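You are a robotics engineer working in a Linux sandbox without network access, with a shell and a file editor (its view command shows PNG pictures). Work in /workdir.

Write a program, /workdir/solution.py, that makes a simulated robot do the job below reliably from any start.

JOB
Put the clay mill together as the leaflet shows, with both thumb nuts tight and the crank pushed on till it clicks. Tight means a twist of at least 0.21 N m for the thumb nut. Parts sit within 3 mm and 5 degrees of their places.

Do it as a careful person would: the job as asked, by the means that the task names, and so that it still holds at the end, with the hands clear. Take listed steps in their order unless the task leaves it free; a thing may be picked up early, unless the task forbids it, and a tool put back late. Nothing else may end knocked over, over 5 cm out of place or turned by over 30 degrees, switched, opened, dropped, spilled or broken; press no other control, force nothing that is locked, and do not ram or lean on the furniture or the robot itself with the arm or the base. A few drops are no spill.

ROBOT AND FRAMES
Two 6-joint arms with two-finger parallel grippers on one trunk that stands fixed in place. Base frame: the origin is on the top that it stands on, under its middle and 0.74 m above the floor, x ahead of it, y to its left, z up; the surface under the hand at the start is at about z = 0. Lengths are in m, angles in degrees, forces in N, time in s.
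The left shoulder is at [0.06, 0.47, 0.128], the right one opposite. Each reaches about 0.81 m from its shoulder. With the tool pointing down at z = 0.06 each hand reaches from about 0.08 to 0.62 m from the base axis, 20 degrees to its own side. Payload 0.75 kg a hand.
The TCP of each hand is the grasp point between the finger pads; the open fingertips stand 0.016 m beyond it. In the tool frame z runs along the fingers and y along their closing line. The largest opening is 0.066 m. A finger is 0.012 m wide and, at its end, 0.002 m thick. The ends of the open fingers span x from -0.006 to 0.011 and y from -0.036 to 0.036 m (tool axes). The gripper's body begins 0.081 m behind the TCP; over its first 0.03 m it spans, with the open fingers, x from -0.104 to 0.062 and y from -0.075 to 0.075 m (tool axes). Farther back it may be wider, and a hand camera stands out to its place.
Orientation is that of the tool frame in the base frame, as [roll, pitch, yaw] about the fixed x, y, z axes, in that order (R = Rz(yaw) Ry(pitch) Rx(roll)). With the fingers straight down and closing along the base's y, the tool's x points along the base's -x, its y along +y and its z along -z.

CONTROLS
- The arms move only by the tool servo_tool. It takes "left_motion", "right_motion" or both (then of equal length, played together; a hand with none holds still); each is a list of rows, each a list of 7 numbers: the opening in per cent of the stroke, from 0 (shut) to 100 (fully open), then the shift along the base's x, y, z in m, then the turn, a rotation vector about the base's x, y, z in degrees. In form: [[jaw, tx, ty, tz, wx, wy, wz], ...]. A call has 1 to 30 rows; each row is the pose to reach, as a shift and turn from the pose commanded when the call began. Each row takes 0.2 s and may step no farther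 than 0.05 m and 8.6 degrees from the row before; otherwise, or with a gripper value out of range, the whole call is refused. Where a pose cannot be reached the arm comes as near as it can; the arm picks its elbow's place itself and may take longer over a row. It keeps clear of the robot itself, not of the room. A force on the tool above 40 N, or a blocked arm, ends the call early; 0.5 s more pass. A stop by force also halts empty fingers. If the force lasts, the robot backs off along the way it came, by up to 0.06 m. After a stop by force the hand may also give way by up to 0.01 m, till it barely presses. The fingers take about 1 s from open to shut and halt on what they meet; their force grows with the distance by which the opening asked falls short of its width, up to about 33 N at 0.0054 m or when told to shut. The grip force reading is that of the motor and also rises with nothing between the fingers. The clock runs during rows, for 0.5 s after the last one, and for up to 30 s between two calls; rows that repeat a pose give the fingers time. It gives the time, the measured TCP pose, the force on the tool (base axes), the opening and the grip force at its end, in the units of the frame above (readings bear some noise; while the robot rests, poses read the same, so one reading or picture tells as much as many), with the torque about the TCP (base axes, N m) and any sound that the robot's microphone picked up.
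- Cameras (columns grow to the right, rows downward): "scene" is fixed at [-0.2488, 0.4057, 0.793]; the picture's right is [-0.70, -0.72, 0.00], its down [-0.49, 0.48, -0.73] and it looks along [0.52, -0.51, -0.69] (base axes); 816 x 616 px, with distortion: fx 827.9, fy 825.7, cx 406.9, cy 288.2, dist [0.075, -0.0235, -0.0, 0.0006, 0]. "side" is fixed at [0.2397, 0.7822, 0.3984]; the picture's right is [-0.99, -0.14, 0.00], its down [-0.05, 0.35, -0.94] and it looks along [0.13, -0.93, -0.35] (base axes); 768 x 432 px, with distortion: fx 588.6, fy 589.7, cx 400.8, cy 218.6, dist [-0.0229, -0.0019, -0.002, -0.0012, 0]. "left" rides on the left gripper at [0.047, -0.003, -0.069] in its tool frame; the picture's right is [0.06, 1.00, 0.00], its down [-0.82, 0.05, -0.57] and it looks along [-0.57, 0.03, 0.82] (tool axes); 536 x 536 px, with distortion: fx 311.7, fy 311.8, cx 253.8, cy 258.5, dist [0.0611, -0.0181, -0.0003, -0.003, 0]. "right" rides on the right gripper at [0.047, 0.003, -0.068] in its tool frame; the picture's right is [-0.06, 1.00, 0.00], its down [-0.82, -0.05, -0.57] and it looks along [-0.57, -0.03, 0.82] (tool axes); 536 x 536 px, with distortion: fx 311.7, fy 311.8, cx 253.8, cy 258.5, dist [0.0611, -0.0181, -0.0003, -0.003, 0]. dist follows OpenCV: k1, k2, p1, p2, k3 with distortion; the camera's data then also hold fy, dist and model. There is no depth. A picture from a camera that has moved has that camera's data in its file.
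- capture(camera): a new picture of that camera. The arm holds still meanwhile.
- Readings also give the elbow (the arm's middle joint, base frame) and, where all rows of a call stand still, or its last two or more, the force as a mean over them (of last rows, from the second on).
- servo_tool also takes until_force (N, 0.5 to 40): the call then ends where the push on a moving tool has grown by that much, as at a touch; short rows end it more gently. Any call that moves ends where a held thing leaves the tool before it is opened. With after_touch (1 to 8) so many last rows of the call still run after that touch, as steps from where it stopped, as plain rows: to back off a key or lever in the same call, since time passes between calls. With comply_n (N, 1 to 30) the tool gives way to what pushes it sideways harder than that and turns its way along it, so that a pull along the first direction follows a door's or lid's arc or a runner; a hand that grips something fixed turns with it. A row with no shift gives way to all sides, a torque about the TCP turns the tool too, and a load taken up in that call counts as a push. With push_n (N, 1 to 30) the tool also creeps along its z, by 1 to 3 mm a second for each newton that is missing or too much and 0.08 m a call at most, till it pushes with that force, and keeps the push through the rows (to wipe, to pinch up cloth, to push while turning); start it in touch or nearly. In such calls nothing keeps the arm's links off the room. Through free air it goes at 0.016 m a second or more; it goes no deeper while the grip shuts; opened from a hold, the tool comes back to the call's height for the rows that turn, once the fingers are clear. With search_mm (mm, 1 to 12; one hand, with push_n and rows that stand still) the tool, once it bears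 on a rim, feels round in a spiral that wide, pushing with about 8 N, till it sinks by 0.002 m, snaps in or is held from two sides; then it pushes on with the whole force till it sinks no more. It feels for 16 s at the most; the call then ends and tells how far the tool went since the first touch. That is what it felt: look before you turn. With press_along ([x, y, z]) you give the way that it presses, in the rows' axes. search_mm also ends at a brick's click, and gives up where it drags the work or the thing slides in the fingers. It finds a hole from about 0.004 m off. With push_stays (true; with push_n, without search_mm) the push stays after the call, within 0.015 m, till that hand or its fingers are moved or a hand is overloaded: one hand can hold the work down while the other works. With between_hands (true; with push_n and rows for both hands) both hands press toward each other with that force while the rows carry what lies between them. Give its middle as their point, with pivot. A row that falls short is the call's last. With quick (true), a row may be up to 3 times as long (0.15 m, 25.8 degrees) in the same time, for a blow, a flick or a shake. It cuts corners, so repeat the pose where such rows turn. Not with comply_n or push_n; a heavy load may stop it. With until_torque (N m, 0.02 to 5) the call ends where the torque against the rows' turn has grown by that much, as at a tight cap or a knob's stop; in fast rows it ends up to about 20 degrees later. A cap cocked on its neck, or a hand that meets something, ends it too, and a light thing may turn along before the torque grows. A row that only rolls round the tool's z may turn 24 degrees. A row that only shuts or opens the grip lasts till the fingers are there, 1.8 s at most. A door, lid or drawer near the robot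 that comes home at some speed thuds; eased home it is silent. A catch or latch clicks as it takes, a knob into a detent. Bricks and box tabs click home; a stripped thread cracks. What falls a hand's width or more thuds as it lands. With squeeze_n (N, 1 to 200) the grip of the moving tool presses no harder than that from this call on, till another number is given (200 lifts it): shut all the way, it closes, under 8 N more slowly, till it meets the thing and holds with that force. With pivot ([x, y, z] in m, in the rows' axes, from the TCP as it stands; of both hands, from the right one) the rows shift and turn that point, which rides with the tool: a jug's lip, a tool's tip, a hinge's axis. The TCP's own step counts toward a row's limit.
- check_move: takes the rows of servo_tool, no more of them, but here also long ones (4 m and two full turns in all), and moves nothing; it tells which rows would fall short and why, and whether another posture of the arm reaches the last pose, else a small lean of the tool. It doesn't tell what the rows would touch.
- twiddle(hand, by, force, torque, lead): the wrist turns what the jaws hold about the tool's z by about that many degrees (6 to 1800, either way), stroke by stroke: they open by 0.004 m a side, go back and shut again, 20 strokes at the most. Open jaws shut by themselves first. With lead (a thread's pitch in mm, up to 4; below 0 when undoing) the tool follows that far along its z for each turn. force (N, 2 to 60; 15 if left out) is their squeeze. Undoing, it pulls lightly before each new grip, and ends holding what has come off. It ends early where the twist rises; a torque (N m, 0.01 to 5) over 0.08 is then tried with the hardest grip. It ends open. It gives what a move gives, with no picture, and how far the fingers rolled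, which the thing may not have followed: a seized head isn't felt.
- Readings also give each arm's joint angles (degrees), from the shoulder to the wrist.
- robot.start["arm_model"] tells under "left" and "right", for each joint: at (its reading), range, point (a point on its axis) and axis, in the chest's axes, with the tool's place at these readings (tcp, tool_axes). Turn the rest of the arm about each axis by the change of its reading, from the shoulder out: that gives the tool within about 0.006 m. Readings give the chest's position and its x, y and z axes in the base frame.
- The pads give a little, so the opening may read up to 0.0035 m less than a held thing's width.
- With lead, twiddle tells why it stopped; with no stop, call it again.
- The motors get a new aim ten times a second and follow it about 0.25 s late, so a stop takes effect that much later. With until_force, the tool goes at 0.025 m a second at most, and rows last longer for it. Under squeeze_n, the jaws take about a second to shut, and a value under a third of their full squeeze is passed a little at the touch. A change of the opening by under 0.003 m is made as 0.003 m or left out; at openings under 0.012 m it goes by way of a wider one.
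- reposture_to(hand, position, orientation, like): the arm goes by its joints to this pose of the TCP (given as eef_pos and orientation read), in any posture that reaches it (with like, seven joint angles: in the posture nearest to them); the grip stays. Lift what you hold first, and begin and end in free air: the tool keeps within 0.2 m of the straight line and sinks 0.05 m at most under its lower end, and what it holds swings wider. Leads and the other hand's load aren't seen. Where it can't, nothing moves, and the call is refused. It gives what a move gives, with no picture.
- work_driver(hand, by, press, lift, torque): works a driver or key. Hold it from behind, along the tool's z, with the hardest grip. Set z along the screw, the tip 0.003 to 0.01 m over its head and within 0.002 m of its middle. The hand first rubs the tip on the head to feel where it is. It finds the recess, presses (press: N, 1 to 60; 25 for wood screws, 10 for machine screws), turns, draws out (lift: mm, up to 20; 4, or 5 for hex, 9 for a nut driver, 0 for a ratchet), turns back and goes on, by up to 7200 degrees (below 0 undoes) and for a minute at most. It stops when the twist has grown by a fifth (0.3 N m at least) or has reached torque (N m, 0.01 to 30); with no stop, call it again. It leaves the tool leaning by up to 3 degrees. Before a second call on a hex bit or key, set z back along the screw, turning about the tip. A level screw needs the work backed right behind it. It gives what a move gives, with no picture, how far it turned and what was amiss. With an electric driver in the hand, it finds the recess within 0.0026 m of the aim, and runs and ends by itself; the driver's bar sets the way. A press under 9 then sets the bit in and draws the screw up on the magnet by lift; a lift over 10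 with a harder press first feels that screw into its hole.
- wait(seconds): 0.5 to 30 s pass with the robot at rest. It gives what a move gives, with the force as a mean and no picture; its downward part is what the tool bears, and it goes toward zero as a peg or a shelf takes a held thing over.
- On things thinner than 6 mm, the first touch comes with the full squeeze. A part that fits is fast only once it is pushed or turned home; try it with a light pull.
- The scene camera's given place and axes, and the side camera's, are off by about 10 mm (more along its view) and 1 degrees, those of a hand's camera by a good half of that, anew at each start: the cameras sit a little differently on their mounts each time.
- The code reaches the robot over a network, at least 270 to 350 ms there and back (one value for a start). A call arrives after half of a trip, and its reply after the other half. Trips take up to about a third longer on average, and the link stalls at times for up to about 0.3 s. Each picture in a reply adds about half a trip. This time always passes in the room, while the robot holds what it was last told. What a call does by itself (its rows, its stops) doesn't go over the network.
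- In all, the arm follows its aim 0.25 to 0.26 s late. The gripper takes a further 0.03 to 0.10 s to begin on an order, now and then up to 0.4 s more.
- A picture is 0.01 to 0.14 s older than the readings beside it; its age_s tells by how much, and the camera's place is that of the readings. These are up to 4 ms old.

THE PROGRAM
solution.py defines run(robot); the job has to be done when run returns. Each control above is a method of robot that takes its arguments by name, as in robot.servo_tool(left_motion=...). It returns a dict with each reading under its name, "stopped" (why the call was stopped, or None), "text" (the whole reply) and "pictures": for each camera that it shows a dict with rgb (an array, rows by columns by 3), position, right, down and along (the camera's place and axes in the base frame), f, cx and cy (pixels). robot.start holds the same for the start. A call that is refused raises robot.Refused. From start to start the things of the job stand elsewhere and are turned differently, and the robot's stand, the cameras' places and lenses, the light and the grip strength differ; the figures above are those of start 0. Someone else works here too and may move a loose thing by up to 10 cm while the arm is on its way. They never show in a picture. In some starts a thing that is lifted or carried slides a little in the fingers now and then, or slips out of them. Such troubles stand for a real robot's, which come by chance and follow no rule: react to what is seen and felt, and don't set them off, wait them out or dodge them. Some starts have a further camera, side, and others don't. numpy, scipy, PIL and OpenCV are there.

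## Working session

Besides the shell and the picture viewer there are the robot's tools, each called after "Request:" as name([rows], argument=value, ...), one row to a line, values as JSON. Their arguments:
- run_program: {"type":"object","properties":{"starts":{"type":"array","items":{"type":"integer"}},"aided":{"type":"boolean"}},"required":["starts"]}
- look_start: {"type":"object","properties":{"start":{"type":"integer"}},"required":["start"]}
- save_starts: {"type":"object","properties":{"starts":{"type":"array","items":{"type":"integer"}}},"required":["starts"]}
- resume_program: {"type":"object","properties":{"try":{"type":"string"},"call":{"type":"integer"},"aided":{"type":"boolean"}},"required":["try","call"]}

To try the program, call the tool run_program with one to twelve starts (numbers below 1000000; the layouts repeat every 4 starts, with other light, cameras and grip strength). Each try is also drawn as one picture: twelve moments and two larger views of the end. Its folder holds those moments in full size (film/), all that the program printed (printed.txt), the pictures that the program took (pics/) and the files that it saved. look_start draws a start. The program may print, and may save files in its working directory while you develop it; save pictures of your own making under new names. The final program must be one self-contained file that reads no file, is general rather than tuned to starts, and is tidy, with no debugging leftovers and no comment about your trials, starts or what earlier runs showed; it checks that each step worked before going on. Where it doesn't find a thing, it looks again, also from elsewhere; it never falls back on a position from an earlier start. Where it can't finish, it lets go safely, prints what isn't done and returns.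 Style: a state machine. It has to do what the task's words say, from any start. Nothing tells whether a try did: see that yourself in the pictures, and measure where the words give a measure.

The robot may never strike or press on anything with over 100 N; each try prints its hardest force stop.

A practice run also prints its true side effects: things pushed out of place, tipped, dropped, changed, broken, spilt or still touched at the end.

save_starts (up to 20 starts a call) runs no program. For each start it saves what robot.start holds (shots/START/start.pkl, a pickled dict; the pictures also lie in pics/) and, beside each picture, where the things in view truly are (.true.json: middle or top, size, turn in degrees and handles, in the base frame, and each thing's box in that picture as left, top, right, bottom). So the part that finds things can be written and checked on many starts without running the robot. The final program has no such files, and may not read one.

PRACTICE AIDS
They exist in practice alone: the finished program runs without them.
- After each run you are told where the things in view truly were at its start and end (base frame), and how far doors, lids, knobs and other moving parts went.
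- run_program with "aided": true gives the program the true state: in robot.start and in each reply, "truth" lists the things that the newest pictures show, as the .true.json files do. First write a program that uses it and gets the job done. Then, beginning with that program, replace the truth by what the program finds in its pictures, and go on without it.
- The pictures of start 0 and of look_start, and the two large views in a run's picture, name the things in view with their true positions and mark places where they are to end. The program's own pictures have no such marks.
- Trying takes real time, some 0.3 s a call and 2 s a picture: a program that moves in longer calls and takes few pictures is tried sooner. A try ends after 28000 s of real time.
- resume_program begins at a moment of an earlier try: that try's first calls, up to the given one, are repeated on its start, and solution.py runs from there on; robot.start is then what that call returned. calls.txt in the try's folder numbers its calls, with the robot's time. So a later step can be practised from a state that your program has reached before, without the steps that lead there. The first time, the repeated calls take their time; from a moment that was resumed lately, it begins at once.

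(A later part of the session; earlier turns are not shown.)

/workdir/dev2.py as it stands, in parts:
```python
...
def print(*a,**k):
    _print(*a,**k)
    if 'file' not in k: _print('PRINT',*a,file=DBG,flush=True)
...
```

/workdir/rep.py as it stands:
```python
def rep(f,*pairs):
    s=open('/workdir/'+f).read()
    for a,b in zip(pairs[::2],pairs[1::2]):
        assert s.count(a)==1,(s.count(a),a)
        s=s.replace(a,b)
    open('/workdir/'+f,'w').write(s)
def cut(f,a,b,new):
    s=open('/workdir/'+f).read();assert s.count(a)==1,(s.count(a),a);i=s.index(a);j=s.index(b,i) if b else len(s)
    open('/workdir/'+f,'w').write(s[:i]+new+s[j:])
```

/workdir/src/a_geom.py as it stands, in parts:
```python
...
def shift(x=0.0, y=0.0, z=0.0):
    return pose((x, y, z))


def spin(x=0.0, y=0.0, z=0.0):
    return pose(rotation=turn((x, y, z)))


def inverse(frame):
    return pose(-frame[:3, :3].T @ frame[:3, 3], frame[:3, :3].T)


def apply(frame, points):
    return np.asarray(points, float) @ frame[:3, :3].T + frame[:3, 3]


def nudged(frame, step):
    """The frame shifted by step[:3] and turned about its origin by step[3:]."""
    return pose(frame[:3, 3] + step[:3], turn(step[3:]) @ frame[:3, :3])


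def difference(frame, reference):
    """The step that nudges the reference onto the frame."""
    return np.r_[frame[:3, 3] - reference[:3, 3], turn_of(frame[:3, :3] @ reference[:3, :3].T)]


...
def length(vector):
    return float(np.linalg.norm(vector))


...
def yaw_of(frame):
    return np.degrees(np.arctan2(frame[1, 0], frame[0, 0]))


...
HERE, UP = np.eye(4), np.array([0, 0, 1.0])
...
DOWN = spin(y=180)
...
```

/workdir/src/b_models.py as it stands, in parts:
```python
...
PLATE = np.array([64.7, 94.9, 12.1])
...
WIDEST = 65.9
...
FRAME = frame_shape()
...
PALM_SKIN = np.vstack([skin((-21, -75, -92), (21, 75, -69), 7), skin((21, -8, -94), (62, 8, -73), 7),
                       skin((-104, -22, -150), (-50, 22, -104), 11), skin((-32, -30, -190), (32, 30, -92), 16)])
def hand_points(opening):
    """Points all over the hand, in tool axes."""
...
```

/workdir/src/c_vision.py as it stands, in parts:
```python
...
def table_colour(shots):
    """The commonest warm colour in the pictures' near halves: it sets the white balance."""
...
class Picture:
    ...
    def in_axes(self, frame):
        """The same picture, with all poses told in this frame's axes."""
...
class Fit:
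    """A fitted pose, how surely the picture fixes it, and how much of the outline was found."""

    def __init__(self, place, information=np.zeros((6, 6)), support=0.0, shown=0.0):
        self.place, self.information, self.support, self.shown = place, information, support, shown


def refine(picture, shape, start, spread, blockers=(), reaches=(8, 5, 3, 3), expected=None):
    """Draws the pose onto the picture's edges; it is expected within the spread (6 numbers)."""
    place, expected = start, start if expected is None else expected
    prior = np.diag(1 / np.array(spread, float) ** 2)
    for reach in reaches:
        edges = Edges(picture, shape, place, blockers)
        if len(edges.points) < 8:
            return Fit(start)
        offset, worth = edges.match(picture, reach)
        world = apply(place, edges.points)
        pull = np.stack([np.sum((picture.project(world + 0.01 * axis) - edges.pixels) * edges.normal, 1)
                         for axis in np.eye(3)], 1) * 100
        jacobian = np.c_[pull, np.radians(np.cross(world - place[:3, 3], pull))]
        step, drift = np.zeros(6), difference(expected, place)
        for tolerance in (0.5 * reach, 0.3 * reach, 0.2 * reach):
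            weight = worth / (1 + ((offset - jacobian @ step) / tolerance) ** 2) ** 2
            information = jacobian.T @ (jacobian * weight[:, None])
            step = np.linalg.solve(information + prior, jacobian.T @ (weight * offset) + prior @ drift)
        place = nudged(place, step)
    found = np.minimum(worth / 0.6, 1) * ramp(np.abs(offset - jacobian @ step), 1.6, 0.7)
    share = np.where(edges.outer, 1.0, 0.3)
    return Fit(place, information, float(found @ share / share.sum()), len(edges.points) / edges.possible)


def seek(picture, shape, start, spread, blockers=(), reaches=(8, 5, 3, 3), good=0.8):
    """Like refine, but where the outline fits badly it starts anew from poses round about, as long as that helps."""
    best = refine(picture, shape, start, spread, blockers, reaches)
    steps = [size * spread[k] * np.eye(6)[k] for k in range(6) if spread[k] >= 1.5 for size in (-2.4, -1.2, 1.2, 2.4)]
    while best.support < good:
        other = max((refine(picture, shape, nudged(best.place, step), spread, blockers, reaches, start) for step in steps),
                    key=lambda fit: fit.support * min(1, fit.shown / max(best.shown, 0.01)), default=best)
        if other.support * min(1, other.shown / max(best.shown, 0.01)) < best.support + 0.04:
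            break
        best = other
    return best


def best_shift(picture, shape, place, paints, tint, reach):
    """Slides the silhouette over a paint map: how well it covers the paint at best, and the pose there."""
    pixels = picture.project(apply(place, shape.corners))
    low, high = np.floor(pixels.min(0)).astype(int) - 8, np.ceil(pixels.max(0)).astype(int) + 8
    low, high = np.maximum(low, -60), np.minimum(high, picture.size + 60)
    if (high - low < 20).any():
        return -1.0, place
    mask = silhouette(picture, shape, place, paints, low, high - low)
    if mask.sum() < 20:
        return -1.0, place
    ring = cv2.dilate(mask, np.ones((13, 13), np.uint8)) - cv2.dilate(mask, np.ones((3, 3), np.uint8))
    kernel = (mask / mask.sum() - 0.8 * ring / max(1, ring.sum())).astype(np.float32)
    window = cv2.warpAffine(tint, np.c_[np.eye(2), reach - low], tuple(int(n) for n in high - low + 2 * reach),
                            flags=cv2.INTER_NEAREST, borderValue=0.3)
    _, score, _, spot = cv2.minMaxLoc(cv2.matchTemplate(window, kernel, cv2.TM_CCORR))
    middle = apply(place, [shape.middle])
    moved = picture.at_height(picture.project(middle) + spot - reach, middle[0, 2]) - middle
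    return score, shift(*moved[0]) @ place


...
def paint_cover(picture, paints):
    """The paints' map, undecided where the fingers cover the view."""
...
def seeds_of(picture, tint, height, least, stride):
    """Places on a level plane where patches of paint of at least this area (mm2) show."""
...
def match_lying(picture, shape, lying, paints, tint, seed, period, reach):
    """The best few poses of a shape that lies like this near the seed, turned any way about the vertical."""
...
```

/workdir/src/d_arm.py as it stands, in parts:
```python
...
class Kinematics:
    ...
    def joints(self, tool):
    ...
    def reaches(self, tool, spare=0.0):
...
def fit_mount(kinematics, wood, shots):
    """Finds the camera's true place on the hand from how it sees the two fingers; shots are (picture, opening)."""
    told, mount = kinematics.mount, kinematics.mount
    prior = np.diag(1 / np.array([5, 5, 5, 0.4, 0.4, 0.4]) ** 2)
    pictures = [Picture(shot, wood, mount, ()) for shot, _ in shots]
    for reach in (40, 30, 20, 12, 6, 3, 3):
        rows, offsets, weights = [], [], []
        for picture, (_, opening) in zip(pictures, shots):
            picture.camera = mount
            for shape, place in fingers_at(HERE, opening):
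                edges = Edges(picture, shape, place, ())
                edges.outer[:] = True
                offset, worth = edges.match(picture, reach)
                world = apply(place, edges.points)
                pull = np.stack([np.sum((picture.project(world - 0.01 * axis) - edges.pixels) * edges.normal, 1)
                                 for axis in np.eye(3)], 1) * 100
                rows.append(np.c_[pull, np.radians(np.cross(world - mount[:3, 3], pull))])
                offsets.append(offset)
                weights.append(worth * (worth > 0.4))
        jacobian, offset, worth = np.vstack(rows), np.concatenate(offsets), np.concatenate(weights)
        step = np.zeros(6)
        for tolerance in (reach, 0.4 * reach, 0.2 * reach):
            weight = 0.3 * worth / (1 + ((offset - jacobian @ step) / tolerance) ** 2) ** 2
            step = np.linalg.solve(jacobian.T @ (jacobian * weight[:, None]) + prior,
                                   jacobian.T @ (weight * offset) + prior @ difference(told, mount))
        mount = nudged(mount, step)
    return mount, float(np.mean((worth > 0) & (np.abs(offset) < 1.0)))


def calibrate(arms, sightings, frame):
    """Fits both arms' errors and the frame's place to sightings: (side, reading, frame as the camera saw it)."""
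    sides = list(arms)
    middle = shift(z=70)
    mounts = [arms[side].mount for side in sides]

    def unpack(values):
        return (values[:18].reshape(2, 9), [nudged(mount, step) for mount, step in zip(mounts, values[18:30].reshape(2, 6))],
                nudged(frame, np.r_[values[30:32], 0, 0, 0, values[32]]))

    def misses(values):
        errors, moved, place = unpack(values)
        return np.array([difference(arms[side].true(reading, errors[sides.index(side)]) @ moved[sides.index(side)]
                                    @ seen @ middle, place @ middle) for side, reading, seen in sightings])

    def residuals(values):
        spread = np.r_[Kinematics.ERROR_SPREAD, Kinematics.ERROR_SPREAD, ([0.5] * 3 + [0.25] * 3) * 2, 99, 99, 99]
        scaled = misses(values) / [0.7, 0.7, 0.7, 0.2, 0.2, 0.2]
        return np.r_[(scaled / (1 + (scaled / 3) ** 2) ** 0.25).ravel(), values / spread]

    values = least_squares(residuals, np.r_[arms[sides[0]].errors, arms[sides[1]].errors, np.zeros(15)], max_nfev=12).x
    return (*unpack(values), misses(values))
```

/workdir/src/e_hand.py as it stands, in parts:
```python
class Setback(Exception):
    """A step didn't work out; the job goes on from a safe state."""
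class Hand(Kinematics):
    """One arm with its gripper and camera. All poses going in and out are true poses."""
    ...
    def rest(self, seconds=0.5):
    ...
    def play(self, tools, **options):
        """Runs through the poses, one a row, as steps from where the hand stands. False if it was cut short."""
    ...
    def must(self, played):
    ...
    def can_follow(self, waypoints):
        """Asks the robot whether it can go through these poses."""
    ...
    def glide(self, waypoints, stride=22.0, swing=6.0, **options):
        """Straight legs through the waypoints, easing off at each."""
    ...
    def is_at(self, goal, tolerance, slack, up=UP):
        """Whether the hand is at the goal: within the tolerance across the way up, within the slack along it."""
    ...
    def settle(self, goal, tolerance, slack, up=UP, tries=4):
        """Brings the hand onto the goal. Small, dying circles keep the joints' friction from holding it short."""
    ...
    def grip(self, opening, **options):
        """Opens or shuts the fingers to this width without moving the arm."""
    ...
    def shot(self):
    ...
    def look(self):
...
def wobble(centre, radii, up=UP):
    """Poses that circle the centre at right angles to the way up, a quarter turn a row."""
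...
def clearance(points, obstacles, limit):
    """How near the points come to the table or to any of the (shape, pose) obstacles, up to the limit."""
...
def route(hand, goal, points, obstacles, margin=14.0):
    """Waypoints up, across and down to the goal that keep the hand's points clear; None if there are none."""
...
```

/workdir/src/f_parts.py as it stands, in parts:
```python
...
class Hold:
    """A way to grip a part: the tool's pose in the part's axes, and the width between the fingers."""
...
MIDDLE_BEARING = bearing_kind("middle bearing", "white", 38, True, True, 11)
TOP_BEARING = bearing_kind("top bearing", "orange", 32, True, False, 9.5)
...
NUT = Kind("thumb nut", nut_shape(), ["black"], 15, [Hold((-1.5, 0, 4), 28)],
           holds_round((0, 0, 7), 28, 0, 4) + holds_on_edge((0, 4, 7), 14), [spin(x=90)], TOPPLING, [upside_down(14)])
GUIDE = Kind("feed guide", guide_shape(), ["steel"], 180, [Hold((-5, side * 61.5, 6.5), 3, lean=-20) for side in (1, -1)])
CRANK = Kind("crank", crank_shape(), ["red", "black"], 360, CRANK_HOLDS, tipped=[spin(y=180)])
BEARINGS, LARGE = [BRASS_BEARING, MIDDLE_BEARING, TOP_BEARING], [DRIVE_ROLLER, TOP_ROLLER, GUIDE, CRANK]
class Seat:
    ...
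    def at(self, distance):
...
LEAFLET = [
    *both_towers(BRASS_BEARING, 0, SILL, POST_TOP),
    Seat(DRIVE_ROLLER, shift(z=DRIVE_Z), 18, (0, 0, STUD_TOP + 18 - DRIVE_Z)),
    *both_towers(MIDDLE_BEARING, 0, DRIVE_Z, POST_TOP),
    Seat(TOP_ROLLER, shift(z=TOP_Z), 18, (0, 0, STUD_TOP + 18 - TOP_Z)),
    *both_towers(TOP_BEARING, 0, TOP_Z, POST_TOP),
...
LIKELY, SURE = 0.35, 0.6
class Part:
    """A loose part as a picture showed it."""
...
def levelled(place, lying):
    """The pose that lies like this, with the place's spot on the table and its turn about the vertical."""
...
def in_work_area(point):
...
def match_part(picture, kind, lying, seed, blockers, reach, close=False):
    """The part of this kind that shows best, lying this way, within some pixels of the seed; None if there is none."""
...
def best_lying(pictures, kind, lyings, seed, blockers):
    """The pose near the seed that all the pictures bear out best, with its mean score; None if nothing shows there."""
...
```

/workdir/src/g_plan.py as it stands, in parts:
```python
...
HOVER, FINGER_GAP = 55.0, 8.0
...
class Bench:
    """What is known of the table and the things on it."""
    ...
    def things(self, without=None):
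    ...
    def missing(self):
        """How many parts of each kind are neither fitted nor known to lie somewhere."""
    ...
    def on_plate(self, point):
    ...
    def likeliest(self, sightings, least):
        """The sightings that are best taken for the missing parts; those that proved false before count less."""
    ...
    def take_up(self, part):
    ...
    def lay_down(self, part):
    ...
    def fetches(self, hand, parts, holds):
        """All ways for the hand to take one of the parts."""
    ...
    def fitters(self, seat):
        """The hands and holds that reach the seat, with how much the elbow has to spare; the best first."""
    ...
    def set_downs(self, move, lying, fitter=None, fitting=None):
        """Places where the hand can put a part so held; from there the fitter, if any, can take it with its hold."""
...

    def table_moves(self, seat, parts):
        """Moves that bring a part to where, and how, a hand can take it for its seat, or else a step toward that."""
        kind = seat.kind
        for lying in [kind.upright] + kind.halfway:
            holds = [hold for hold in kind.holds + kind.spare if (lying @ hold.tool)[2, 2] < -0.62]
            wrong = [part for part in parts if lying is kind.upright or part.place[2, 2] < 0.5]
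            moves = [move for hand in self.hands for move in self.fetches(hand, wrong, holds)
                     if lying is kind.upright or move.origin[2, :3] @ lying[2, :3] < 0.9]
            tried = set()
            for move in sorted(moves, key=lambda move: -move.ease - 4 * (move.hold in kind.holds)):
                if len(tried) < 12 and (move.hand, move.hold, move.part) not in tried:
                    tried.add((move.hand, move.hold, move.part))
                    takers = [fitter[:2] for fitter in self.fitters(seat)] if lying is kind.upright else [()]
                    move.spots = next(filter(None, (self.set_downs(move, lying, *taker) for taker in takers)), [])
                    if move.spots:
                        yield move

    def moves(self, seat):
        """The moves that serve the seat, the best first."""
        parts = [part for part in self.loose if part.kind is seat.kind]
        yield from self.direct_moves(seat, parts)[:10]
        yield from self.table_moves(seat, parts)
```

```bash
cd /workdir; python - <<'E'
from rep import *
cut('src/g_plan.py','    def table_moves(','    def moves(','''    def table_moves(self, seat, parts):
        """Moves that bring a part to where, and how, a hand can take it for its seat, or else a step toward that."""
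        kind = seat.kind
        for lying in [kind.upright] + kind.halfway + kind.lyings[-1:]:
            holds = [hold for hold in kind.holds + kind.spare if (lying @ hold.tool)[2, 2] < -0.62]
            takers = [(hand, hold) for hand, hold, _, _ in self.fitters(seat) if (lying @ hold.tool)[2, 2] < -0.9]
            chosen = [part for part in parts if takers or part.place[2, 2] < 0.5]
            moves = [move for hand in self.hands for move in self.fetches(hand, chosen, holds)]
            tried = set()
            for move in sorted(moves, key=lambda move: -move.ease - 4 * (move.hold in kind.holds)):
                if len(tried) < 12 and (move.hand, move.hold, move.part) not in tried:
                    tried.add((move.hand, move.hold, move.part))
                    move.spots = next(filter(None, (self.set_downs(move, lying, *taker) for taker in takers or [()])), [])
                    if move.spots:
                        yield move

''')
E
cat > src/h_job.py <<'E'


# ---------------------------------------------------------------------------
# The job, as a state machine
# ---------------------------------------------------------------------------

State = Enum("State", "CALIBRATE SURVEY CHOOSE APPROACH GRASP SET_DOWN CARRY INSERT TIGHTEN RELEASE "
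                      "VERIFY CLICK STRAIGHTEN RECOVER FINISH")

# Views for the left hand, mirrored for the right: x, y, z, turn toward the middle, tilt.
FRAME_VIEWS = [(180, 100, 270, 0, 0), (300, 170, 240, 90, -10), (220, 80, 240, 45, 0), (360, 80, 220, 135, 0)]
TABLE_VIEWS = [(420, 150, 230, 45, 0), (180, 170, 270, 0, 15), (400, 300, 250, 0, 10), (420, 350, 270, 160, 15),
               (260, 450, 230, 0, 15)]
LENS_VIEW, PARKED = (280, 300, 280, 0, 0), (280, 400, 280, 0, 0)
STIFFNESS = 1.25
ENTRY_OFFSETS = [(0, 0), (0, 0), (0.9, 0), (-0.9, 0), (0, 0.9), (0, -0.9)]
THREAD_LEAD, WRIST_STROKE = 1.25, 160.0
FIRM_TWIST, ENOUGH_TWIST, HARDEST_PUSH = 0.45, 0.32, 33.0
SETBACKS_ALLOWED, STEPS_ALLOWED = 10, 120


def view_of(hand, view):
    x, y, z, yaw, tilt = view
    return shift(x, hand.sign * y, z) @ spin(z=-hand.sign * yaw) @ spin(y=tilt) @ DOWN


def find_frame(picture):
    tint, best = paint_cover(picture, ["teal"]), Fit(HERE)
    for seed in seeds_of(picture, tint, 30, 5000, 400):
        if in_work_area(seed):
            for _, place in match_lying(picture, FRAME, HERE, ["teal"], tint, seed, 360, 50):
                fit = refine(picture, FRAME, place, [15, 15, 15, 4, 4, 10], reaches=(14, 10, 7, 5, 3, 3))
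                best = max(best, fit, key=lambda other: other.support)
    return best.place if best.support > 0.6 and best.shown > 0.45 else None


class Job:
    def __init__(self, robot):
        self.hands = [Hand(robot, side) for side in ("right", "left")]
        self.hand = self.hands[0]
        self.bench = self.move = None
        self.held = None        # the held part's pose in the tool's axes
        self.sighted = None     # the frame's pose as the working hand's camera saw it last
        self.idle = None        # the force reading with nothing touched
        self.lost_at = None     # where a missing part was last
        self.failed_in = None
        self.tight = False
        self.todo = list(LEAFLET)
        self.setbacks, self.steps = Counter(), Counter()

    def run(self, state=State.CALIBRATE):
        while state:
            self.steps[len(self.todo)] += 1
            if self.steps[len(self.todo)] > STEPS_ALLOWED or self.setbacks[len(self.todo)] > SETBACKS_ALLOWED:
                state = State.FINISH
            try:
                state = getattr(self, state.name.lower())()
            except Setback as setback:
                state = self.set_back(state, setback)
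        print("Not done: " + ", ".join(seat.name for seat in self.todo) if self.todo else "The clay mill is put together.")

    def set_back(self, state, setback):
        print(f"Setback at {self.todo[0].name if self.todo else 'the end'}, in {state.name}: {setback}")
        self.setbacks[len(self.todo)] += 1
        if state is State.FINISH:
            return None
        if state is not State.RECOVER:
            self.failed_in = state
        return State.RECOVER if self.bench else State.CALIBRATE

    # ----- Moving about -----

    def use(self, hand):
        """Only one hand is over the work at a time."""
        if hand is not self.hand:
            self.go(view_of(self.hand, PARKED))
            self.hand = hand
            hand.rest()

    def way_to(self, goal):
        points = hand_points(self.hand.opening)
        if self.held is not None:
            points = np.vstack([points, apply(self.held, self.move.part.kind.skin)])
        obstacles = self.bench.obstacles() if self.bench else []
        return route(self.hand, goal, points, obstacles, 20) or route(self.hand, goal, points, obstacles, 10)

    def can_get_to(self, *tools):
        """Whether the hand can get to the first pose, and straight on through the others."""
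        waypoints = all(self.hand.reaches(tool, 2) for tool in tools) and self.way_to(tools[0])
        return bool(waypoints) and self.hand.can_follow(waypoints + list(tools[1:]))

    def go(self, goal):
        waypoints = self.way_to(goal)
        if waypoints is None:
            raise Setback("there is no clear way")
        for waypoint in waypoints:
            self.hand.move(waypoint)

    def tour(self, hand, views):
        self.use(hand)
        hand.grip(WIDEST)
        for tool in views:
            if self.can_get_to(tool):
                self.go(tool)
                yield hand.look()

    def look_round(self, point, heights, count):
        """Pictures of the point from several sides, each from the lowest of these heights over it that is within reach."""
        hand = self.hand
        hand.grip(WIDEST)
        waist = hand.joints(shift(*point[:2], 100) @ DOWN)[0]
        for twist in (0, 120, -120, 60, -60):
            views = [shift(*point) @ spin(z=waist) @ spin(y=-lean) @ spin(z=twist) @ DOWN @ shift(-10, 0, -height)
                     for height in heights for lean in (0, 25)]
            view = next((view for view in views if self.can_get_to(view)), None)
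            if view is not None:
                self.go(view)
                yield hand.look()
                count -= 1
                if not count:
                    return

    # ----- Finding things -----

    def calibrate(self):
        """Finds the frame, and from it what the arms' readings and the cameras are off by; then finds the parts."""
        for hand in self.hands:
            hand.rest()
            hand.move(view_of(hand, PARKED))
        sightings, shots = [], []
        for hand in self.hands:
            self.use(hand)
            self.go(view_of(hand, LENS_VIEW))
            fingers = []
            for opening in (26, WIDEST):
                hand.grip(opening)
                hand.rest()
                fingers.append((hand.shot(), hand.opening))
            shots.append((hand, fingers[1][0], hand.read, hand.opening))
            hand.wood = table_colour([shot for shot, _ in fingers])
            hand.mount = fit_mount(hand, hand.wood, fingers)
            for view in FRAME_VIEWS + TABLE_VIEWS:
                self.go(view_of(hand, view))
                shots.append((hand, hand.shot(), hand.read, hand.opening))
                picture = hand.picture(*shots[-1][1:])
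                frame = find_frame(picture)
                if frame is not None:
                    sightings.append((hand.side, hand.read, inverse(picture.camera) @ frame))
                    guess = levelled(frame, HERE)
            if sum(side == hand.side for side, _, _ in sightings) < 2:
                raise Setback(f"the {hand.side} camera doesn't find the frame")
        errors, mounts, frame = calibrate({hand.side: hand for hand in self.hands}, sightings, guess)
        for hand, error, mount in zip(self.hands, errors, mounts):
            hand.errors, hand.mount = error, mount
        bench = self.bench = Bench(self.hands, frame)
        bench.loose += bench.likeliest([part for hand, *shot in shots for part in bench.spot(hand.picture(*shot), False)], SURE)
        return State.SURVEY if bench.missing() else State.CHOOSE

    def survey(self):
        """Looks for the missing parts: first round where one was last, then all over the table."""
        bench, sightings = self.bench, []
        hands = sorted(self.hands, key=lambda hand: hand is not self.hand)
        rounds = [self.tour(hand, [view_of(hand, view) for view in FRAME_VIEWS + TABLE_VIEWS]) for hand in hands]
        if self.lost_at is not None:
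            rounds.insert(0, self.look_round(self.lost_at * (1, 1, 0), (200, 250), 3))
            self.lost_at = None
        for pictures in rounds:
            sightings += [part for picture in pictures for part in bench.spot(picture, True)]
            for _ in range(3):
                for part in bench.likeliest(sightings, LIKELY if pictures is rounds[-1] else 0.5):
                    self.examine(part)
            if not bench.missing():
                break
        if not any(part.kind is self.todo[0].kind for part in bench.loose):
            raise Setback("it isn't to be seen")
        return State.CHOOSE

    def examine(self, part):
        """Close looks from several sides tell whether it is such a part, and how it lies."""
        bench, kind, above = self.bench, part.kind, shift(*part.middle[:2], 130) @ DOWN
        self.use(max(self.hands, key=lambda hand: min(hand.joints(above)[2], 45) + (hand is self.hand)))
        pictures = list(self.look_round(part.middle, (110, 150, 200) if kind in LARGE else (75, 120, 180), 3))
        lyings = [shift(z=PLATE[2] * bench.on_plate(part.middle)) @ lying for lying in kind.lyings]
        seen = best_lying(pictures, kind, lyings, part.middle, bench.things())
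        if seen is not None and seen.score > 0.48:
            bench.loose.append(seen)
        else:
            bench.doubted.append(part)

    def lose(self, part):
        self.bench.loose.remove(part)
        self.lost_at = part.middle

    # ----- Taking a part -----

    def choose(self):
        if not self.todo:
            return State.FINISH
        parts = [part for part in self.bench.loose if part.kind is self.todo[0].kind]
        if not parts:
            return State.SURVEY
        self.tight = False
        for move in self.bench.moves(self.todo[0]):
            self.use(move.hand)
            if self.can_get_to(move.tool @ shift(z=-HOVER), move.tool):
                self.move = move
                return State.APPROACH
        for part in parts:
            self.bench.doubted.append(part)
            self.lose(part)
        raise Setback("no hand can take it")

    def approach(self):
        """Looks at the chosen part from just above it; at a roller from the side, where both its ends show."""
        hand, move, part = self.hand, self.move, self.move.part
        hand.grip(move.hold.width + 2 * FINGER_GAP)
        view = move.tool @ shift(z=-HOVER)
        if part.kind.rolls:
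            views = [part.place @ spin(z=yaw) @ DOWN @ shift(-18, 0, -back) for back in (78, 120) for yaw in (0, 180)]
            views.sort(key=lambda other: other[2, 3] + 0.2 * abs(hand.joints(other)[5]))
            view = next((other for other in views if self.can_get_to(other)), view)
        self.go(view)
        seen = match_part(hand.look(), part.kind, part.place, part.middle, self.bench.things(part), 60, close=True)
        if seen is None or seen.score < 0.45:
            self.lose(part)
            return State.SURVEY
        same = min((seen.place @ symmetry for symmetry in part.kind.symmetries),
                   key=lambda place: length(difference(place, part.place)[3:]))
        change, part.place = difference(same, part.place), same
        return State.CHOOSE if length(change[:3]) > 12 or length(change[3:]) > 10 else State.GRASP

    def last_look(self):
        """Before the fingers go down beside the part."""
        part = self.move.part
        spread = [2, 0.05, 1, 0.2, 0.2, 1] if part.kind.rolls else [2, 2, 0.7, 0.4, 0.4, 3]
        fit = seek(self.hand.look(), part.kind.shape, part.place, spread, axes=part.place if part.kind.rolls else HERE)
        if fit.support < 0.28:
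            raise Setback("it doesn't lie where it was seen")
        part.place = levelled(fit.place, part.place)

    def close_on(self, place):
        """Brings the open fingers down beside the part at this pose, and shuts them."""
        hand, hold = self.hand, self.move.hold
        tool = place @ hold.tool
        hand.must(hand.glide([tool @ shift(z=-3)], 6))
        hand.settle(tool, 0.8, 1.0, tries=5)
        if not hand.is_at(tool, 2.5, 3.5):
            raise Setback("the fingers don't get down beside it")
        hand.grip(0)
        if not -3.5 < hand.opening - hold.width < 2:
            raise Setback(f"the fingers shut to {hand.opening:.1f} mm")
        self.held = inverse(hand.tool) @ place

    def grasp(self):
        hand, move = self.hand, self.move
        if move.part.kind.rolls:
            self.go(move.tool @ shift(z=-HOVER))
        hand.move(move.tool @ shift(z=-30))
        self.last_look()
        self.close_on(move.origin)
        self.bench.take_up(move.part)
        hand.move(shift(z=HOVER) @ hand.tool, 8)
        self.check_hold(hand.look())
        return State.CARRY if move.seat else State.SET_DOWN

    def still_holding(self):
        return self.hand.jaw == 0 and self.hand.opening > max(0.7, self.move.hold.width - 3.5)

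    def check_hold(self, picture):
        """Finds how the part sits in the fingers now."""
        kind, tool = self.move.part.kind, self.hand.tool
        if not self.still_holding():
            raise Setback("it has slipped out of the fingers")
        spread = {NUT: [2, 0.6, 2, 1, 1, 1], GUIDE: [2, 0.6, 2, 2, 3, 1.5]}.get(kind, [0.05 if kind.rolls else 2, 0.6, 2, 1, 3, 1])
        fit = seek(picture, kind.shape, tool @ self.held, spread, (), (10, 6, 4, 3, 3), tool)
        self.held = inverse(tool) @ fit.place
        return fit

    def set_down(self):
        """Puts the part on the table, for another hand or another hold."""
        hand, move, kind = self.hand, self.move, self.move.part.kind
        spot = self.next_spot()
        self.go(shift(z=HOVER) @ spot @ inverse(self.held))
        self.check_hold(hand.look())
        above = shift(z=8) @ spot @ inverse(self.held)
        hand.must(hand.glide([above], 10, until_force=8))
        hand.settle(above, 1.2, 2.5, tries=3)
        idle = hand.force
        height = self.feed(spot, UP, idle, -1.0, 4.0, 1)
        self.unload(UP, idle)
        if height > 4.5:
            move.spots = [other for other in move.spots if length(other[:2, 3] - spot[:2, 3]) > 50]
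            raise Setback("something is in the way of putting it down")
        steady = np.abs(spot[2, :3]).max() > 0.99 and not kind.rolls
        lying = spot if steady else shift(z=spot[2, 3] if kind.rolls else 0)
        self.bench.lay_down(Part(kind, levelled(hand.tool @ self.held, lying), 1.0, hand.tool[:3, 3]))
        self.let_go(hand.tool @ shift(z=-HOVER))
        return State.CHOOSE

    def next_spot(self):
        for _ in range(min(20, len(self.move.spots))):
            spot = self.move.spots.pop(0)
            if self.can_get_to(shift(z=HOVER) @ spot @ inverse(self.held), spot @ inverse(self.held)):
                return spot
        raise Setback("there is no place to put it")

    def let_go(self, away, gap=6.0):
        self.hand.grip(self.move.hold.width + 2 * gap)
        self.held = None
        self.hand.move(away, 8)

    # ----- Fitting a part -----

    def sight(self):
        """One picture tells both where the part sits in the hand and where the frame stands from there."""
        picture = self.hand.look()
        self.check_hold(picture)
        self.sight_frame(picture, self.hand.tool @ self.held)

    def sight_frame(self, picture, part_at):
        blockers = self.bench.assembly(self.sighted)[1:] + [(self.move.part.kind.shape, part_at)]
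        fit = refine(picture, FRAME, self.sighted, [2, 2, 2, 0.5, 0.5, 0.5], blockers, (8, 5, 3, 3), self.bench.frame)
        if fit.support > 0.5:
            self.sighted = fit.place
        return fit

    def tool_for(self, place):
        """Where the hand has to be for the held part to have this place in the frame."""
        return self.sighted @ place @ inverse(self.held)

    def carry(self):
        hand, seat = self.hand, self.move.seat
        self.sighted, hand.clicked = self.bench.frame, False
        if seat.kind is NUT:
            self.held = self.held @ spin(z=-WRIST_STROKE - hand.joints(self.tool_for(seat.place))[5])
        gate = shift(*seat.gate) @ seat.place
        self.go(self.tool_for(gate))
        self.sight()
        if seat.kind.rolls:
            hand.settle(self.tool_for(gate), 1.5, 8)
        aside = seat.gate - seat.out * (seat.gate @ seat.out)
        hand.move(self.tool_for(shift(*aside) @ seat.at(seat.entry + 10)), 8)
        return State.INSERT

    def distance(self, home, out):
        return float(((self.hand.tool @ self.held)[:3, 3] - home[:3, 3]) @ out)

    def feed(self, home, out, idle, goal, force, patience):
        """Moves the part toward home, circling, with this force at most: till the goal, or till it goes no farther."""
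        hand, stalled = self.hand, 0
        distance = self.distance(home, out)
        for _ in range(30):
            if distance <= goal or stalled >= patience:
                break
            press = (hand.force - idle) @ out
            step = np.clip((force - press) / STIFFNESS, -4, min(8, distance - goal + 2.5))
            radii = np.r_[[2.0 + 1.2 * stalled] * 8, 1.5, 1.0, 0.5, 0.0]
            shares = np.minimum(np.arange(1, 13) / 6, 1)
            circle = wobble(hand.tool, radii, out)
            hand.must(hand.play([shift(*(-share * step * out)) @ tool for share, tool in zip(shares, circle)]))
            last, distance = distance, self.distance(home, out)
            pressing = (hand.force - idle) @ out > 0.6 * force
            stalled = stalled + 1 if last - distance < 0.6 and (pressing or distance < 1) else 0
        return distance

    def unload(self, out, idle):
        """Takes the push off the part, so that the hand stays where it is when it opens."""
        press = np.clip((self.hand.force - idle) @ out, 0, 40)
        self.hand.glide([shift(*(press / STIFFNESS * out)) @ self.hand.tool], 4)

    def line_up(self, offset):
        """Holds the part just outside its entry, in line with its seat."""
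        seat = self.move.seat
        place = shift(*(offset[0] * np.array([1, 0, 0]) + offset[1] * np.cross(seat.out, (1, 0, 0)))) @ seat.at(seat.entry + 4)
        self.sight()
        self.hand.settle(self.tool_for(place), 0.5, 2.0, seat.out, tries=3)

    def nearest_allowed(self):
        """How near home the part can be brought before the gripper's body meets the studs."""
        seat, assembly = self.move.seat, self.bench.assembly(self.sighted)
        return next((distance for distance in range(30)
                     if clearance(apply(self.tool_for(seat.at(distance)), PALM_SKIN - (0, 0, 9)), assembly, 5) > 2.5), 30)

    def insert(self):
        hand, seat = self.hand, self.move.seat
        for offset in ENTRY_OFFSETS:
            self.line_up(offset)
            hold = self.held
            home, out, self.idle = self.sighted @ seat.place, self.sighted[:3, :3] @ seat.out, hand.force
            if seat.kind is NUT:
                self.feed(home, out, self.idle, seat.entry - 3, 5.0, 2)
                if self.start_thread():
                    return State.TIGHTEN
            elif self.feed(home, out, self.idle, seat.entry - 5, 5.0, 4) < seat.entry - 3 and self.slide_home(home, out):
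                return State.RELEASE
            self.unload(out, self.idle)
            hand.move(shift(*((seat.entry + 8 - self.distance(home, out)) * out)) @ hand.tool, 6)
            if seat.kind.rolls:
                self.note_caught_end(hold)
        raise Setback("it doesn't go into its seat")

    def slide_home(self, home, out):
        """Takes a part that is in its guides the rest of the way. A bearing hugs the posts, to clear the rollers' ends."""
        hand, seat = self.hand, self.move.seat
        if seat.kind is CRANK:
            return self.feed(home, out, self.idle, -2, 6.0, 2) < 4
        nearest = self.nearest_allowed()
        if seat.kind in (MIDDLE_BEARING, TOP_BEARING):
            side, part = np.sign(seat.place[1, 3]), hand.tool @ self.held
            hand.must(hand.play([part @ shift(y=2.5 * side) @ spin(x=1.5 * side) @ inverse(self.held)] * 2))
        hand.glide([shift(*(-max(self.distance(home, out) - nearest - 7, 0) * out)) @ hand.tool], 5, until_force=8)
        reached = self.feed(home, out, self.idle, nearest + 0.3, 8.0, 4) < nearest + 2.5
        if not self.still_holding():
            raise Setback("it has slipped out of the fingers")
        return reached

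    def note_caught_end(self, hold):
        """A roller whose end came down on a bearing has tipped in the fingers: that end lies farther out than thought."""
        self.check_hold(self.hand.look())
        tipped = (inverse(hold) @ self.held)[2, 1]
        if abs(tipped) > 0.02:
            self.held = self.held @ shift(y=1.8 * np.sign(tipped))

    def release(self):
        hand, seat = self.hand, self.move.seat
        self.unload(self.sighted[:3, :3] @ seat.out, self.idle)
        self.let_go(hand.tool @ shift(z=-max(45, seat.gate[2] - 15)), 13 if seat.kind is CRANK else 6)
        return State.VERIFY

    # ----- The thumb nuts -----

    def roll(self, angle, stride, axis, lead=0.0, **options):
        """Turns the hand about the upright line through a point, clockwise from above; it may follow the thread."""
        start = self.hand.tool
        tools = [shift(*axis) @ shift(z=-lead * turned / 360) @ spin(z=-turned) @ shift(*-axis) @ start
                 for turned in np.linspace(0, angle, int(np.ceil(abs(angle) / stride)) + 1)[1:]]
        return self.hand.play(tools, **options)

    def wrist(self):
        return self.hand.joints(self.hand.tool)[5]

    def nut_axis(self):
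        return (self.hand.tool @ self.held)[:3, 3]

    def start_thread(self):
        """One stroke under a light push, then a light pull: the nut stays put if its thread has caught."""
        hand = self.hand
        self.roll(WRIST_STROKE - self.wrist(), 8, self.nut_axis(), THREAD_LEAD)
        hand.rest()
        self.unload(UP, self.idle)
        before = hand.tool
        hand.play(wobble(shift(z=6) @ before, [2] * 6 + [1, 0.5, 0, 0]))
        if not self.still_holding():
            raise Setback("it has slipped out of the fingers")
        if hand.tool[2, 3] - before[2, 3] < 2.5:
            hand.glide([shift(z=-6) @ hand.tool], 3)
            return True
        hand.move(shift(z=5) @ hand.tool)
        self.roll(-WRIST_STROKE - self.wrist(), 8, self.nut_axis())
        return False

    def tighten(self):
        """One stroke: lets go, turns the wrist back, takes the nut anew and turns it on."""
        hand, seat, hold = self.hand, self.move.seat, self.move.hold
        home = self.sighted @ seat.place
        if self.held is not None:
            self.unload(UP, self.idle)
        hand.grip(hold.width + 12)
        self.held = None
        over = home @ shift(z=20) @ spin(z=yaw_of(inverse(home) @ hand.tool @ inverse(hold.tool))) @ hold.tool
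        hand.move(over, 8)
        hand.must(self.roll(-WRIST_STROKE - self.wrist(), 8, home[:3, 3]))
        miss, fit = self.check_seat(hand.look(), seat)
        if fit.support < 0.35:
            raise Setback("it isn't on its stud")
        nut = self.sighted @ seat.at(np.clip(miss[2], 0, seat.entry) + 1)
        self.close_on(nut @ spin(z=yaw_of(inverse(nut) @ hand.tool @ inverse(hold.tool))))
        self.idle = hand.force
        if not self.roll(WRIST_STROKE - self.wrist(), 6, self.nut_axis(), THREAD_LEAD, until_torque=0.12) or miss[2] < 0.5:
            self.tight = self.twist_home()
        return State.RELEASE if self.tight else State.TIGHTEN

    def twist_home(self):
        """Turns on in small steps, reading the twist at rest, till it is firm or the fingers begin to slide."""
        twists = []
        while len(twists) < 14 and max(twists, default=0) < FIRM_TWIST and self.wrist() < WRIST_STROKE + 6:
            self.roll(3, 1.5, self.nut_axis())
            self.hand.rest()
            twists.append(self.hand.twist)
        return max(twists, default=0) >= FIRM_TWIST or sum(twist > ENOUGH_TWIST for twist in twists) >= 3

    # ----- The crank -----

    def from_outside(self, point, depth, leans):
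        """The steadiest pose that the hand can get to with its fingertips at this point beside the frame, and one before it."""
        for lean in leans:
            tool = self.sighted @ Hold(point, 0, spin(z=90), -lean, depth).tool
            before = shift(*(self.sighted[:3, :3] @ (0, -45, 45))) @ tool
            if self.can_get_to(before, tool):
                return tool, before
        raise Setback("the hand can't get at the crank")

    def click(self):
        """Pushes the crank's hub along the shaft with the shut fingertips, till it clicks."""
        hand, seat = self.hand, self.todo[0]
        out = self.sighted[:3, :3] @ seat.out
        hand.grip(0)
        push, before = self.from_outside(apply(seat.place, (0, -24, 0)), 0, (60, 50, 40, 30))
        self.go(before)
        hand.move(shift(*(14 * out)) @ push, 8)
        hand.settle(shift(*(10 * out)) @ push, 0.8, 2.5, out)
        self.idle = hand.force
        for _ in range(24):
            miss = difference(push, hand.tool)[:3]
            aside = miss - out * (miss @ out)
            press = (hand.force - self.idle) @ out
            if hand.clicked or press > HARDEST_PUSH or length(aside) > 6 or miss @ out < -8:
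                break
            step = (1.3 if press > 3 else 0.7) * aside - 2.5 * out
            hand.must(hand.play([shift(*(share * step)) @ hand.tool for share in (0.5, 1, 1)]))
        self.unload(out, self.idle)
        hand.move(shift(*(14 * out)) @ push, 8)
        hand.move(before, 10)
        if not hand.clicked:
            raise Setback("it doesn't click")
        return State.VERIFY

    def straighten(self):
        """Takes the crank by its handle and leads it round till it hangs straight down."""
        hand, seat = self.hand, self.todo[0]
        hand.grip(45)
        miss, _ = self.check_seat(hand.look(), seat)
        arc = [apply(seat.place @ spin(y=angle), (46, -44, 0)) for angle in np.linspace(miss[4], 0, 2 + int(abs(miss[4]) / 4))]
        tool, before = self.from_outside(arc[0], 6, (45, 35, 55))
        self.go(before)
        hand.move(tool, 8)
        hand.settle(tool, 1.0, 2.0)
        hand.grip(21)
        tools = [shift(*(self.sighted[:3, :3] @ (point - arc[0]))) @ tool for point in arc]
        hand.must(hand.play(tools))
        hand.settle(tools[-1], 0.7, 2.0)
        hand.grip(45)
        hand.move(hand.tool @ shift(z=-60), 8)
        return State.VERIFY

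    # ----- Checking a fitted part -----

    def check_seat(self, picture, seat):
        """How far the part is off its seat in the frame's axes, and the fit that tells so."""
        self.sight_frame(picture, self.sighted @ seat.place)
        picture, blockers = picture.in_axes(self.sighted), self.bench.assembly(HERE)
        spread = [*(0.7 + 3 * np.abs(seat.out)), 1, 8 if seat.kind is CRANK else 1, 1]
        starts = [seat.at(distance) for distance in np.arange(0, seat.entry + 8, 6)]
        if seat.kind is CRANK:
            starts = [start @ spin(y=angle) for start in starts[:2] for angle in sorted(range(-105, 106, 15), key=abs)]
        best = Fit(seat.place)
        for start in starts:
            fit = refine(picture, seat.kind.shape, start, spread, blockers, (8, 5, 3, 3))
            best = fit if fit.support > best.support + 0.08 and fit.shown > 0.15 else best
            if best.support > 0.8:
                break
        return difference(best.place, seat.place), best

    def verify(self):
        """Looks at the seat; in doubt, from other sides too."""
        hand, seat = self.hand, self.todo[0]

        def seated(miss):
            return length(miss[:3]) < 2.8 and length(miss[3:]) < 3.5

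        looks = [self.check_seat(hand.look(), seat)]
        if looks[0][1].support < 0.5 or not seated(looks[0][0]):
            middle = apply(self.sighted @ seat.place, seat.kind.shape.middle)
            looks += [self.check_seat(picture, seat) for picture in self.look_round(middle, (100, 140, 180), 2)]
        miss, fit = max(looks, key=lambda look: look[1].support + 0.15 * seated(look[0]))
        if fit.support < 0.35:
            self.lost_at = apply(self.sighted @ seat.place, (0, 0, 0))
            raise Setback("it isn't in its seat")
        if seat.kind is NUT and not (self.tight and seated(miss)):
            self.tight = False
            return State.TIGHTEN
        if seat.kind is CRANK and not (hand.clicked and seated(miss)):
            return State.STRAIGHTEN if hand.clicked else State.CLICK
        if not seated(miss):
            place = self.sighted @ nudged(seat.place, miss)
            hand.grip(self.move.hold.width + 12)
            self.go(place @ self.move.hold.tool @ shift(z=-max(35, seat.gate[2] - 25)))
            self.close_on(place)
            return State.INSERT
        self.bench.fitted.append(self.todo.pop(0))
        return State.CHOOSE

    # ----- When things go wrong, and the end -----

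    def withdraw(self):
        """Takes the hand, and what it holds, back out the way it came."""
        hand, seat = self.hand, self.move.seat
        if self.failed_in in (State.INSERT, State.TIGHTEN, State.RELEASE):
            home, out = self.sighted @ seat.place @ self.move.hold.tool, self.sighted[:3, :3] @ seat.out
            way = max(seat.entry + 10 - (hand.tool[:3, 3] - home[:3, 3]) @ out, 0)
            hand.glide([shift(*(way * out)) @ hand.tool], 8)
            hand.glide([shift(*(self.sighted[:3, :3] @ (seat.gate - (seat.entry + 10) * seat.out))) @ hand.tool], 8)
        elif self.failed_in in (State.CLICK, State.STRAIGHTEN) or hand.tool[2, 3] < 70:
            hand.glide([hand.tool @ shift(z=-40) if self.held is None else shift(z=40) @ hand.tool], 10)

    def recover(self):
        """A part still in the hand is put back. One that is gone is looked for: in its seat, or on the table."""
        hand, move, failed_in = self.hand, self.move, self.failed_in
        hand.rest()
        if move is None or failed_in in (State.SURVEY, State.CHOOSE):
            return State.CHOOSE
        self.bench.failures[move.hand, move.hold, id(move.symmetry)] += 1
        mounted = failed_in in (State.TIGHTEN, State.RELEASE, State.CLICK, State.STRAIGHTEN)
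        if self.held is not None and self.still_holding() and not mounted:
            self.withdraw()
            move.spots = move.spots or [move.origin] + self.bench.set_downs(move, move.part.kind.upright)
            return State.SET_DOWN
        dropped, self.held = self.held is not None and not mounted, None
        if dropped:
            self.lost_at = hand.tool[:3, 3]
        elif move.part in self.bench.loose:
            self.lose(move.part)
        hand.grip(min(move.hold.width + 14, WIDEST))
        self.withdraw()
        if mounted or failed_in is State.INSERT or (failed_in is State.VERIFY and self.lost_at is None):
            return State.VERIFY
        return State.SURVEY if self.bench.missing() else State.CHOOSE

    def finish(self):
        """A part still in the hand is lowered till something bears it; then the hand moves clear."""
        hand = self.hand
        hand.rest()
        if self.held is not None:
            hand.glide([shift(z=15 - hand.tool[2, 3]) @ hand.tool], 5, until_force=6)
            self.let_go(shift(z=60) @ hand.tool)
        self.go(view_of(hand, PARKED))
        return None


def run(robot):
    Job(robot).run()
E
python - <<'E'
from rep import *
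cut('src/c_vision.py','def seek(','def best_shift','''def seek(picture, shape, start, spread, blockers=(), reaches=(8, 5, 3, 3), axes=HERE):
    """Like refine, with the spread along these axes; where the outline fits badly it starts anew from poses round about."""
    back = inverse(axes)
    picture, start, blockers = picture.in_axes(axes), back @ start, [(other, back @ place) for other, place in blockers]
    best = refine(picture, shape, start, spread, blockers, reaches)
    steps = [size * spread[k] * np.eye(6)[k] for k in range(6) if spread[k] >= 1.5 for size in (-2.4, -1.2, 1.2, 2.4)]

    def merit(fit):
        return fit.support * min(1, fit.shown / max(best.shown, 0.01))

    while best.support < 0.8:
        other = max((refine(picture, shape, nudged(best.place, step), spread, blockers, reaches, start) for step in steps), key=merit)
        if merit(other) < best.support + 0.05:
            break
        best = other
    return Fit(axes @ best.place, best.support, best.shown)


''')
rep('src/c_vision.py','''    """A fitted pose, how surely the picture fixes it, and how much of the outline was found."""

    def __init__(self, place, information=np.zeros((6, 6)), support=0.0, shown=0.0):
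        self.place, self.information, self.support, self.shown = place, information, support, shown
''','''    """A fitted pose, how much of the outline in view was found, and how much of the outline is in view."""

    def __init__(self, place, support=0.0, shown=0.0):
        self.place, self.support, self.shown = place, support, shown
''','return Fit(place, information, float(','return Fit(place, float(')
rep('src/d_arm.py','    return mount, float(np.mean((worth > 0) & (np.abs(offset) < 1.0)))','    return mount','    return (*unpack(values), misses(values))','    return unpack(values)')
E
```

```text
(no output)
```

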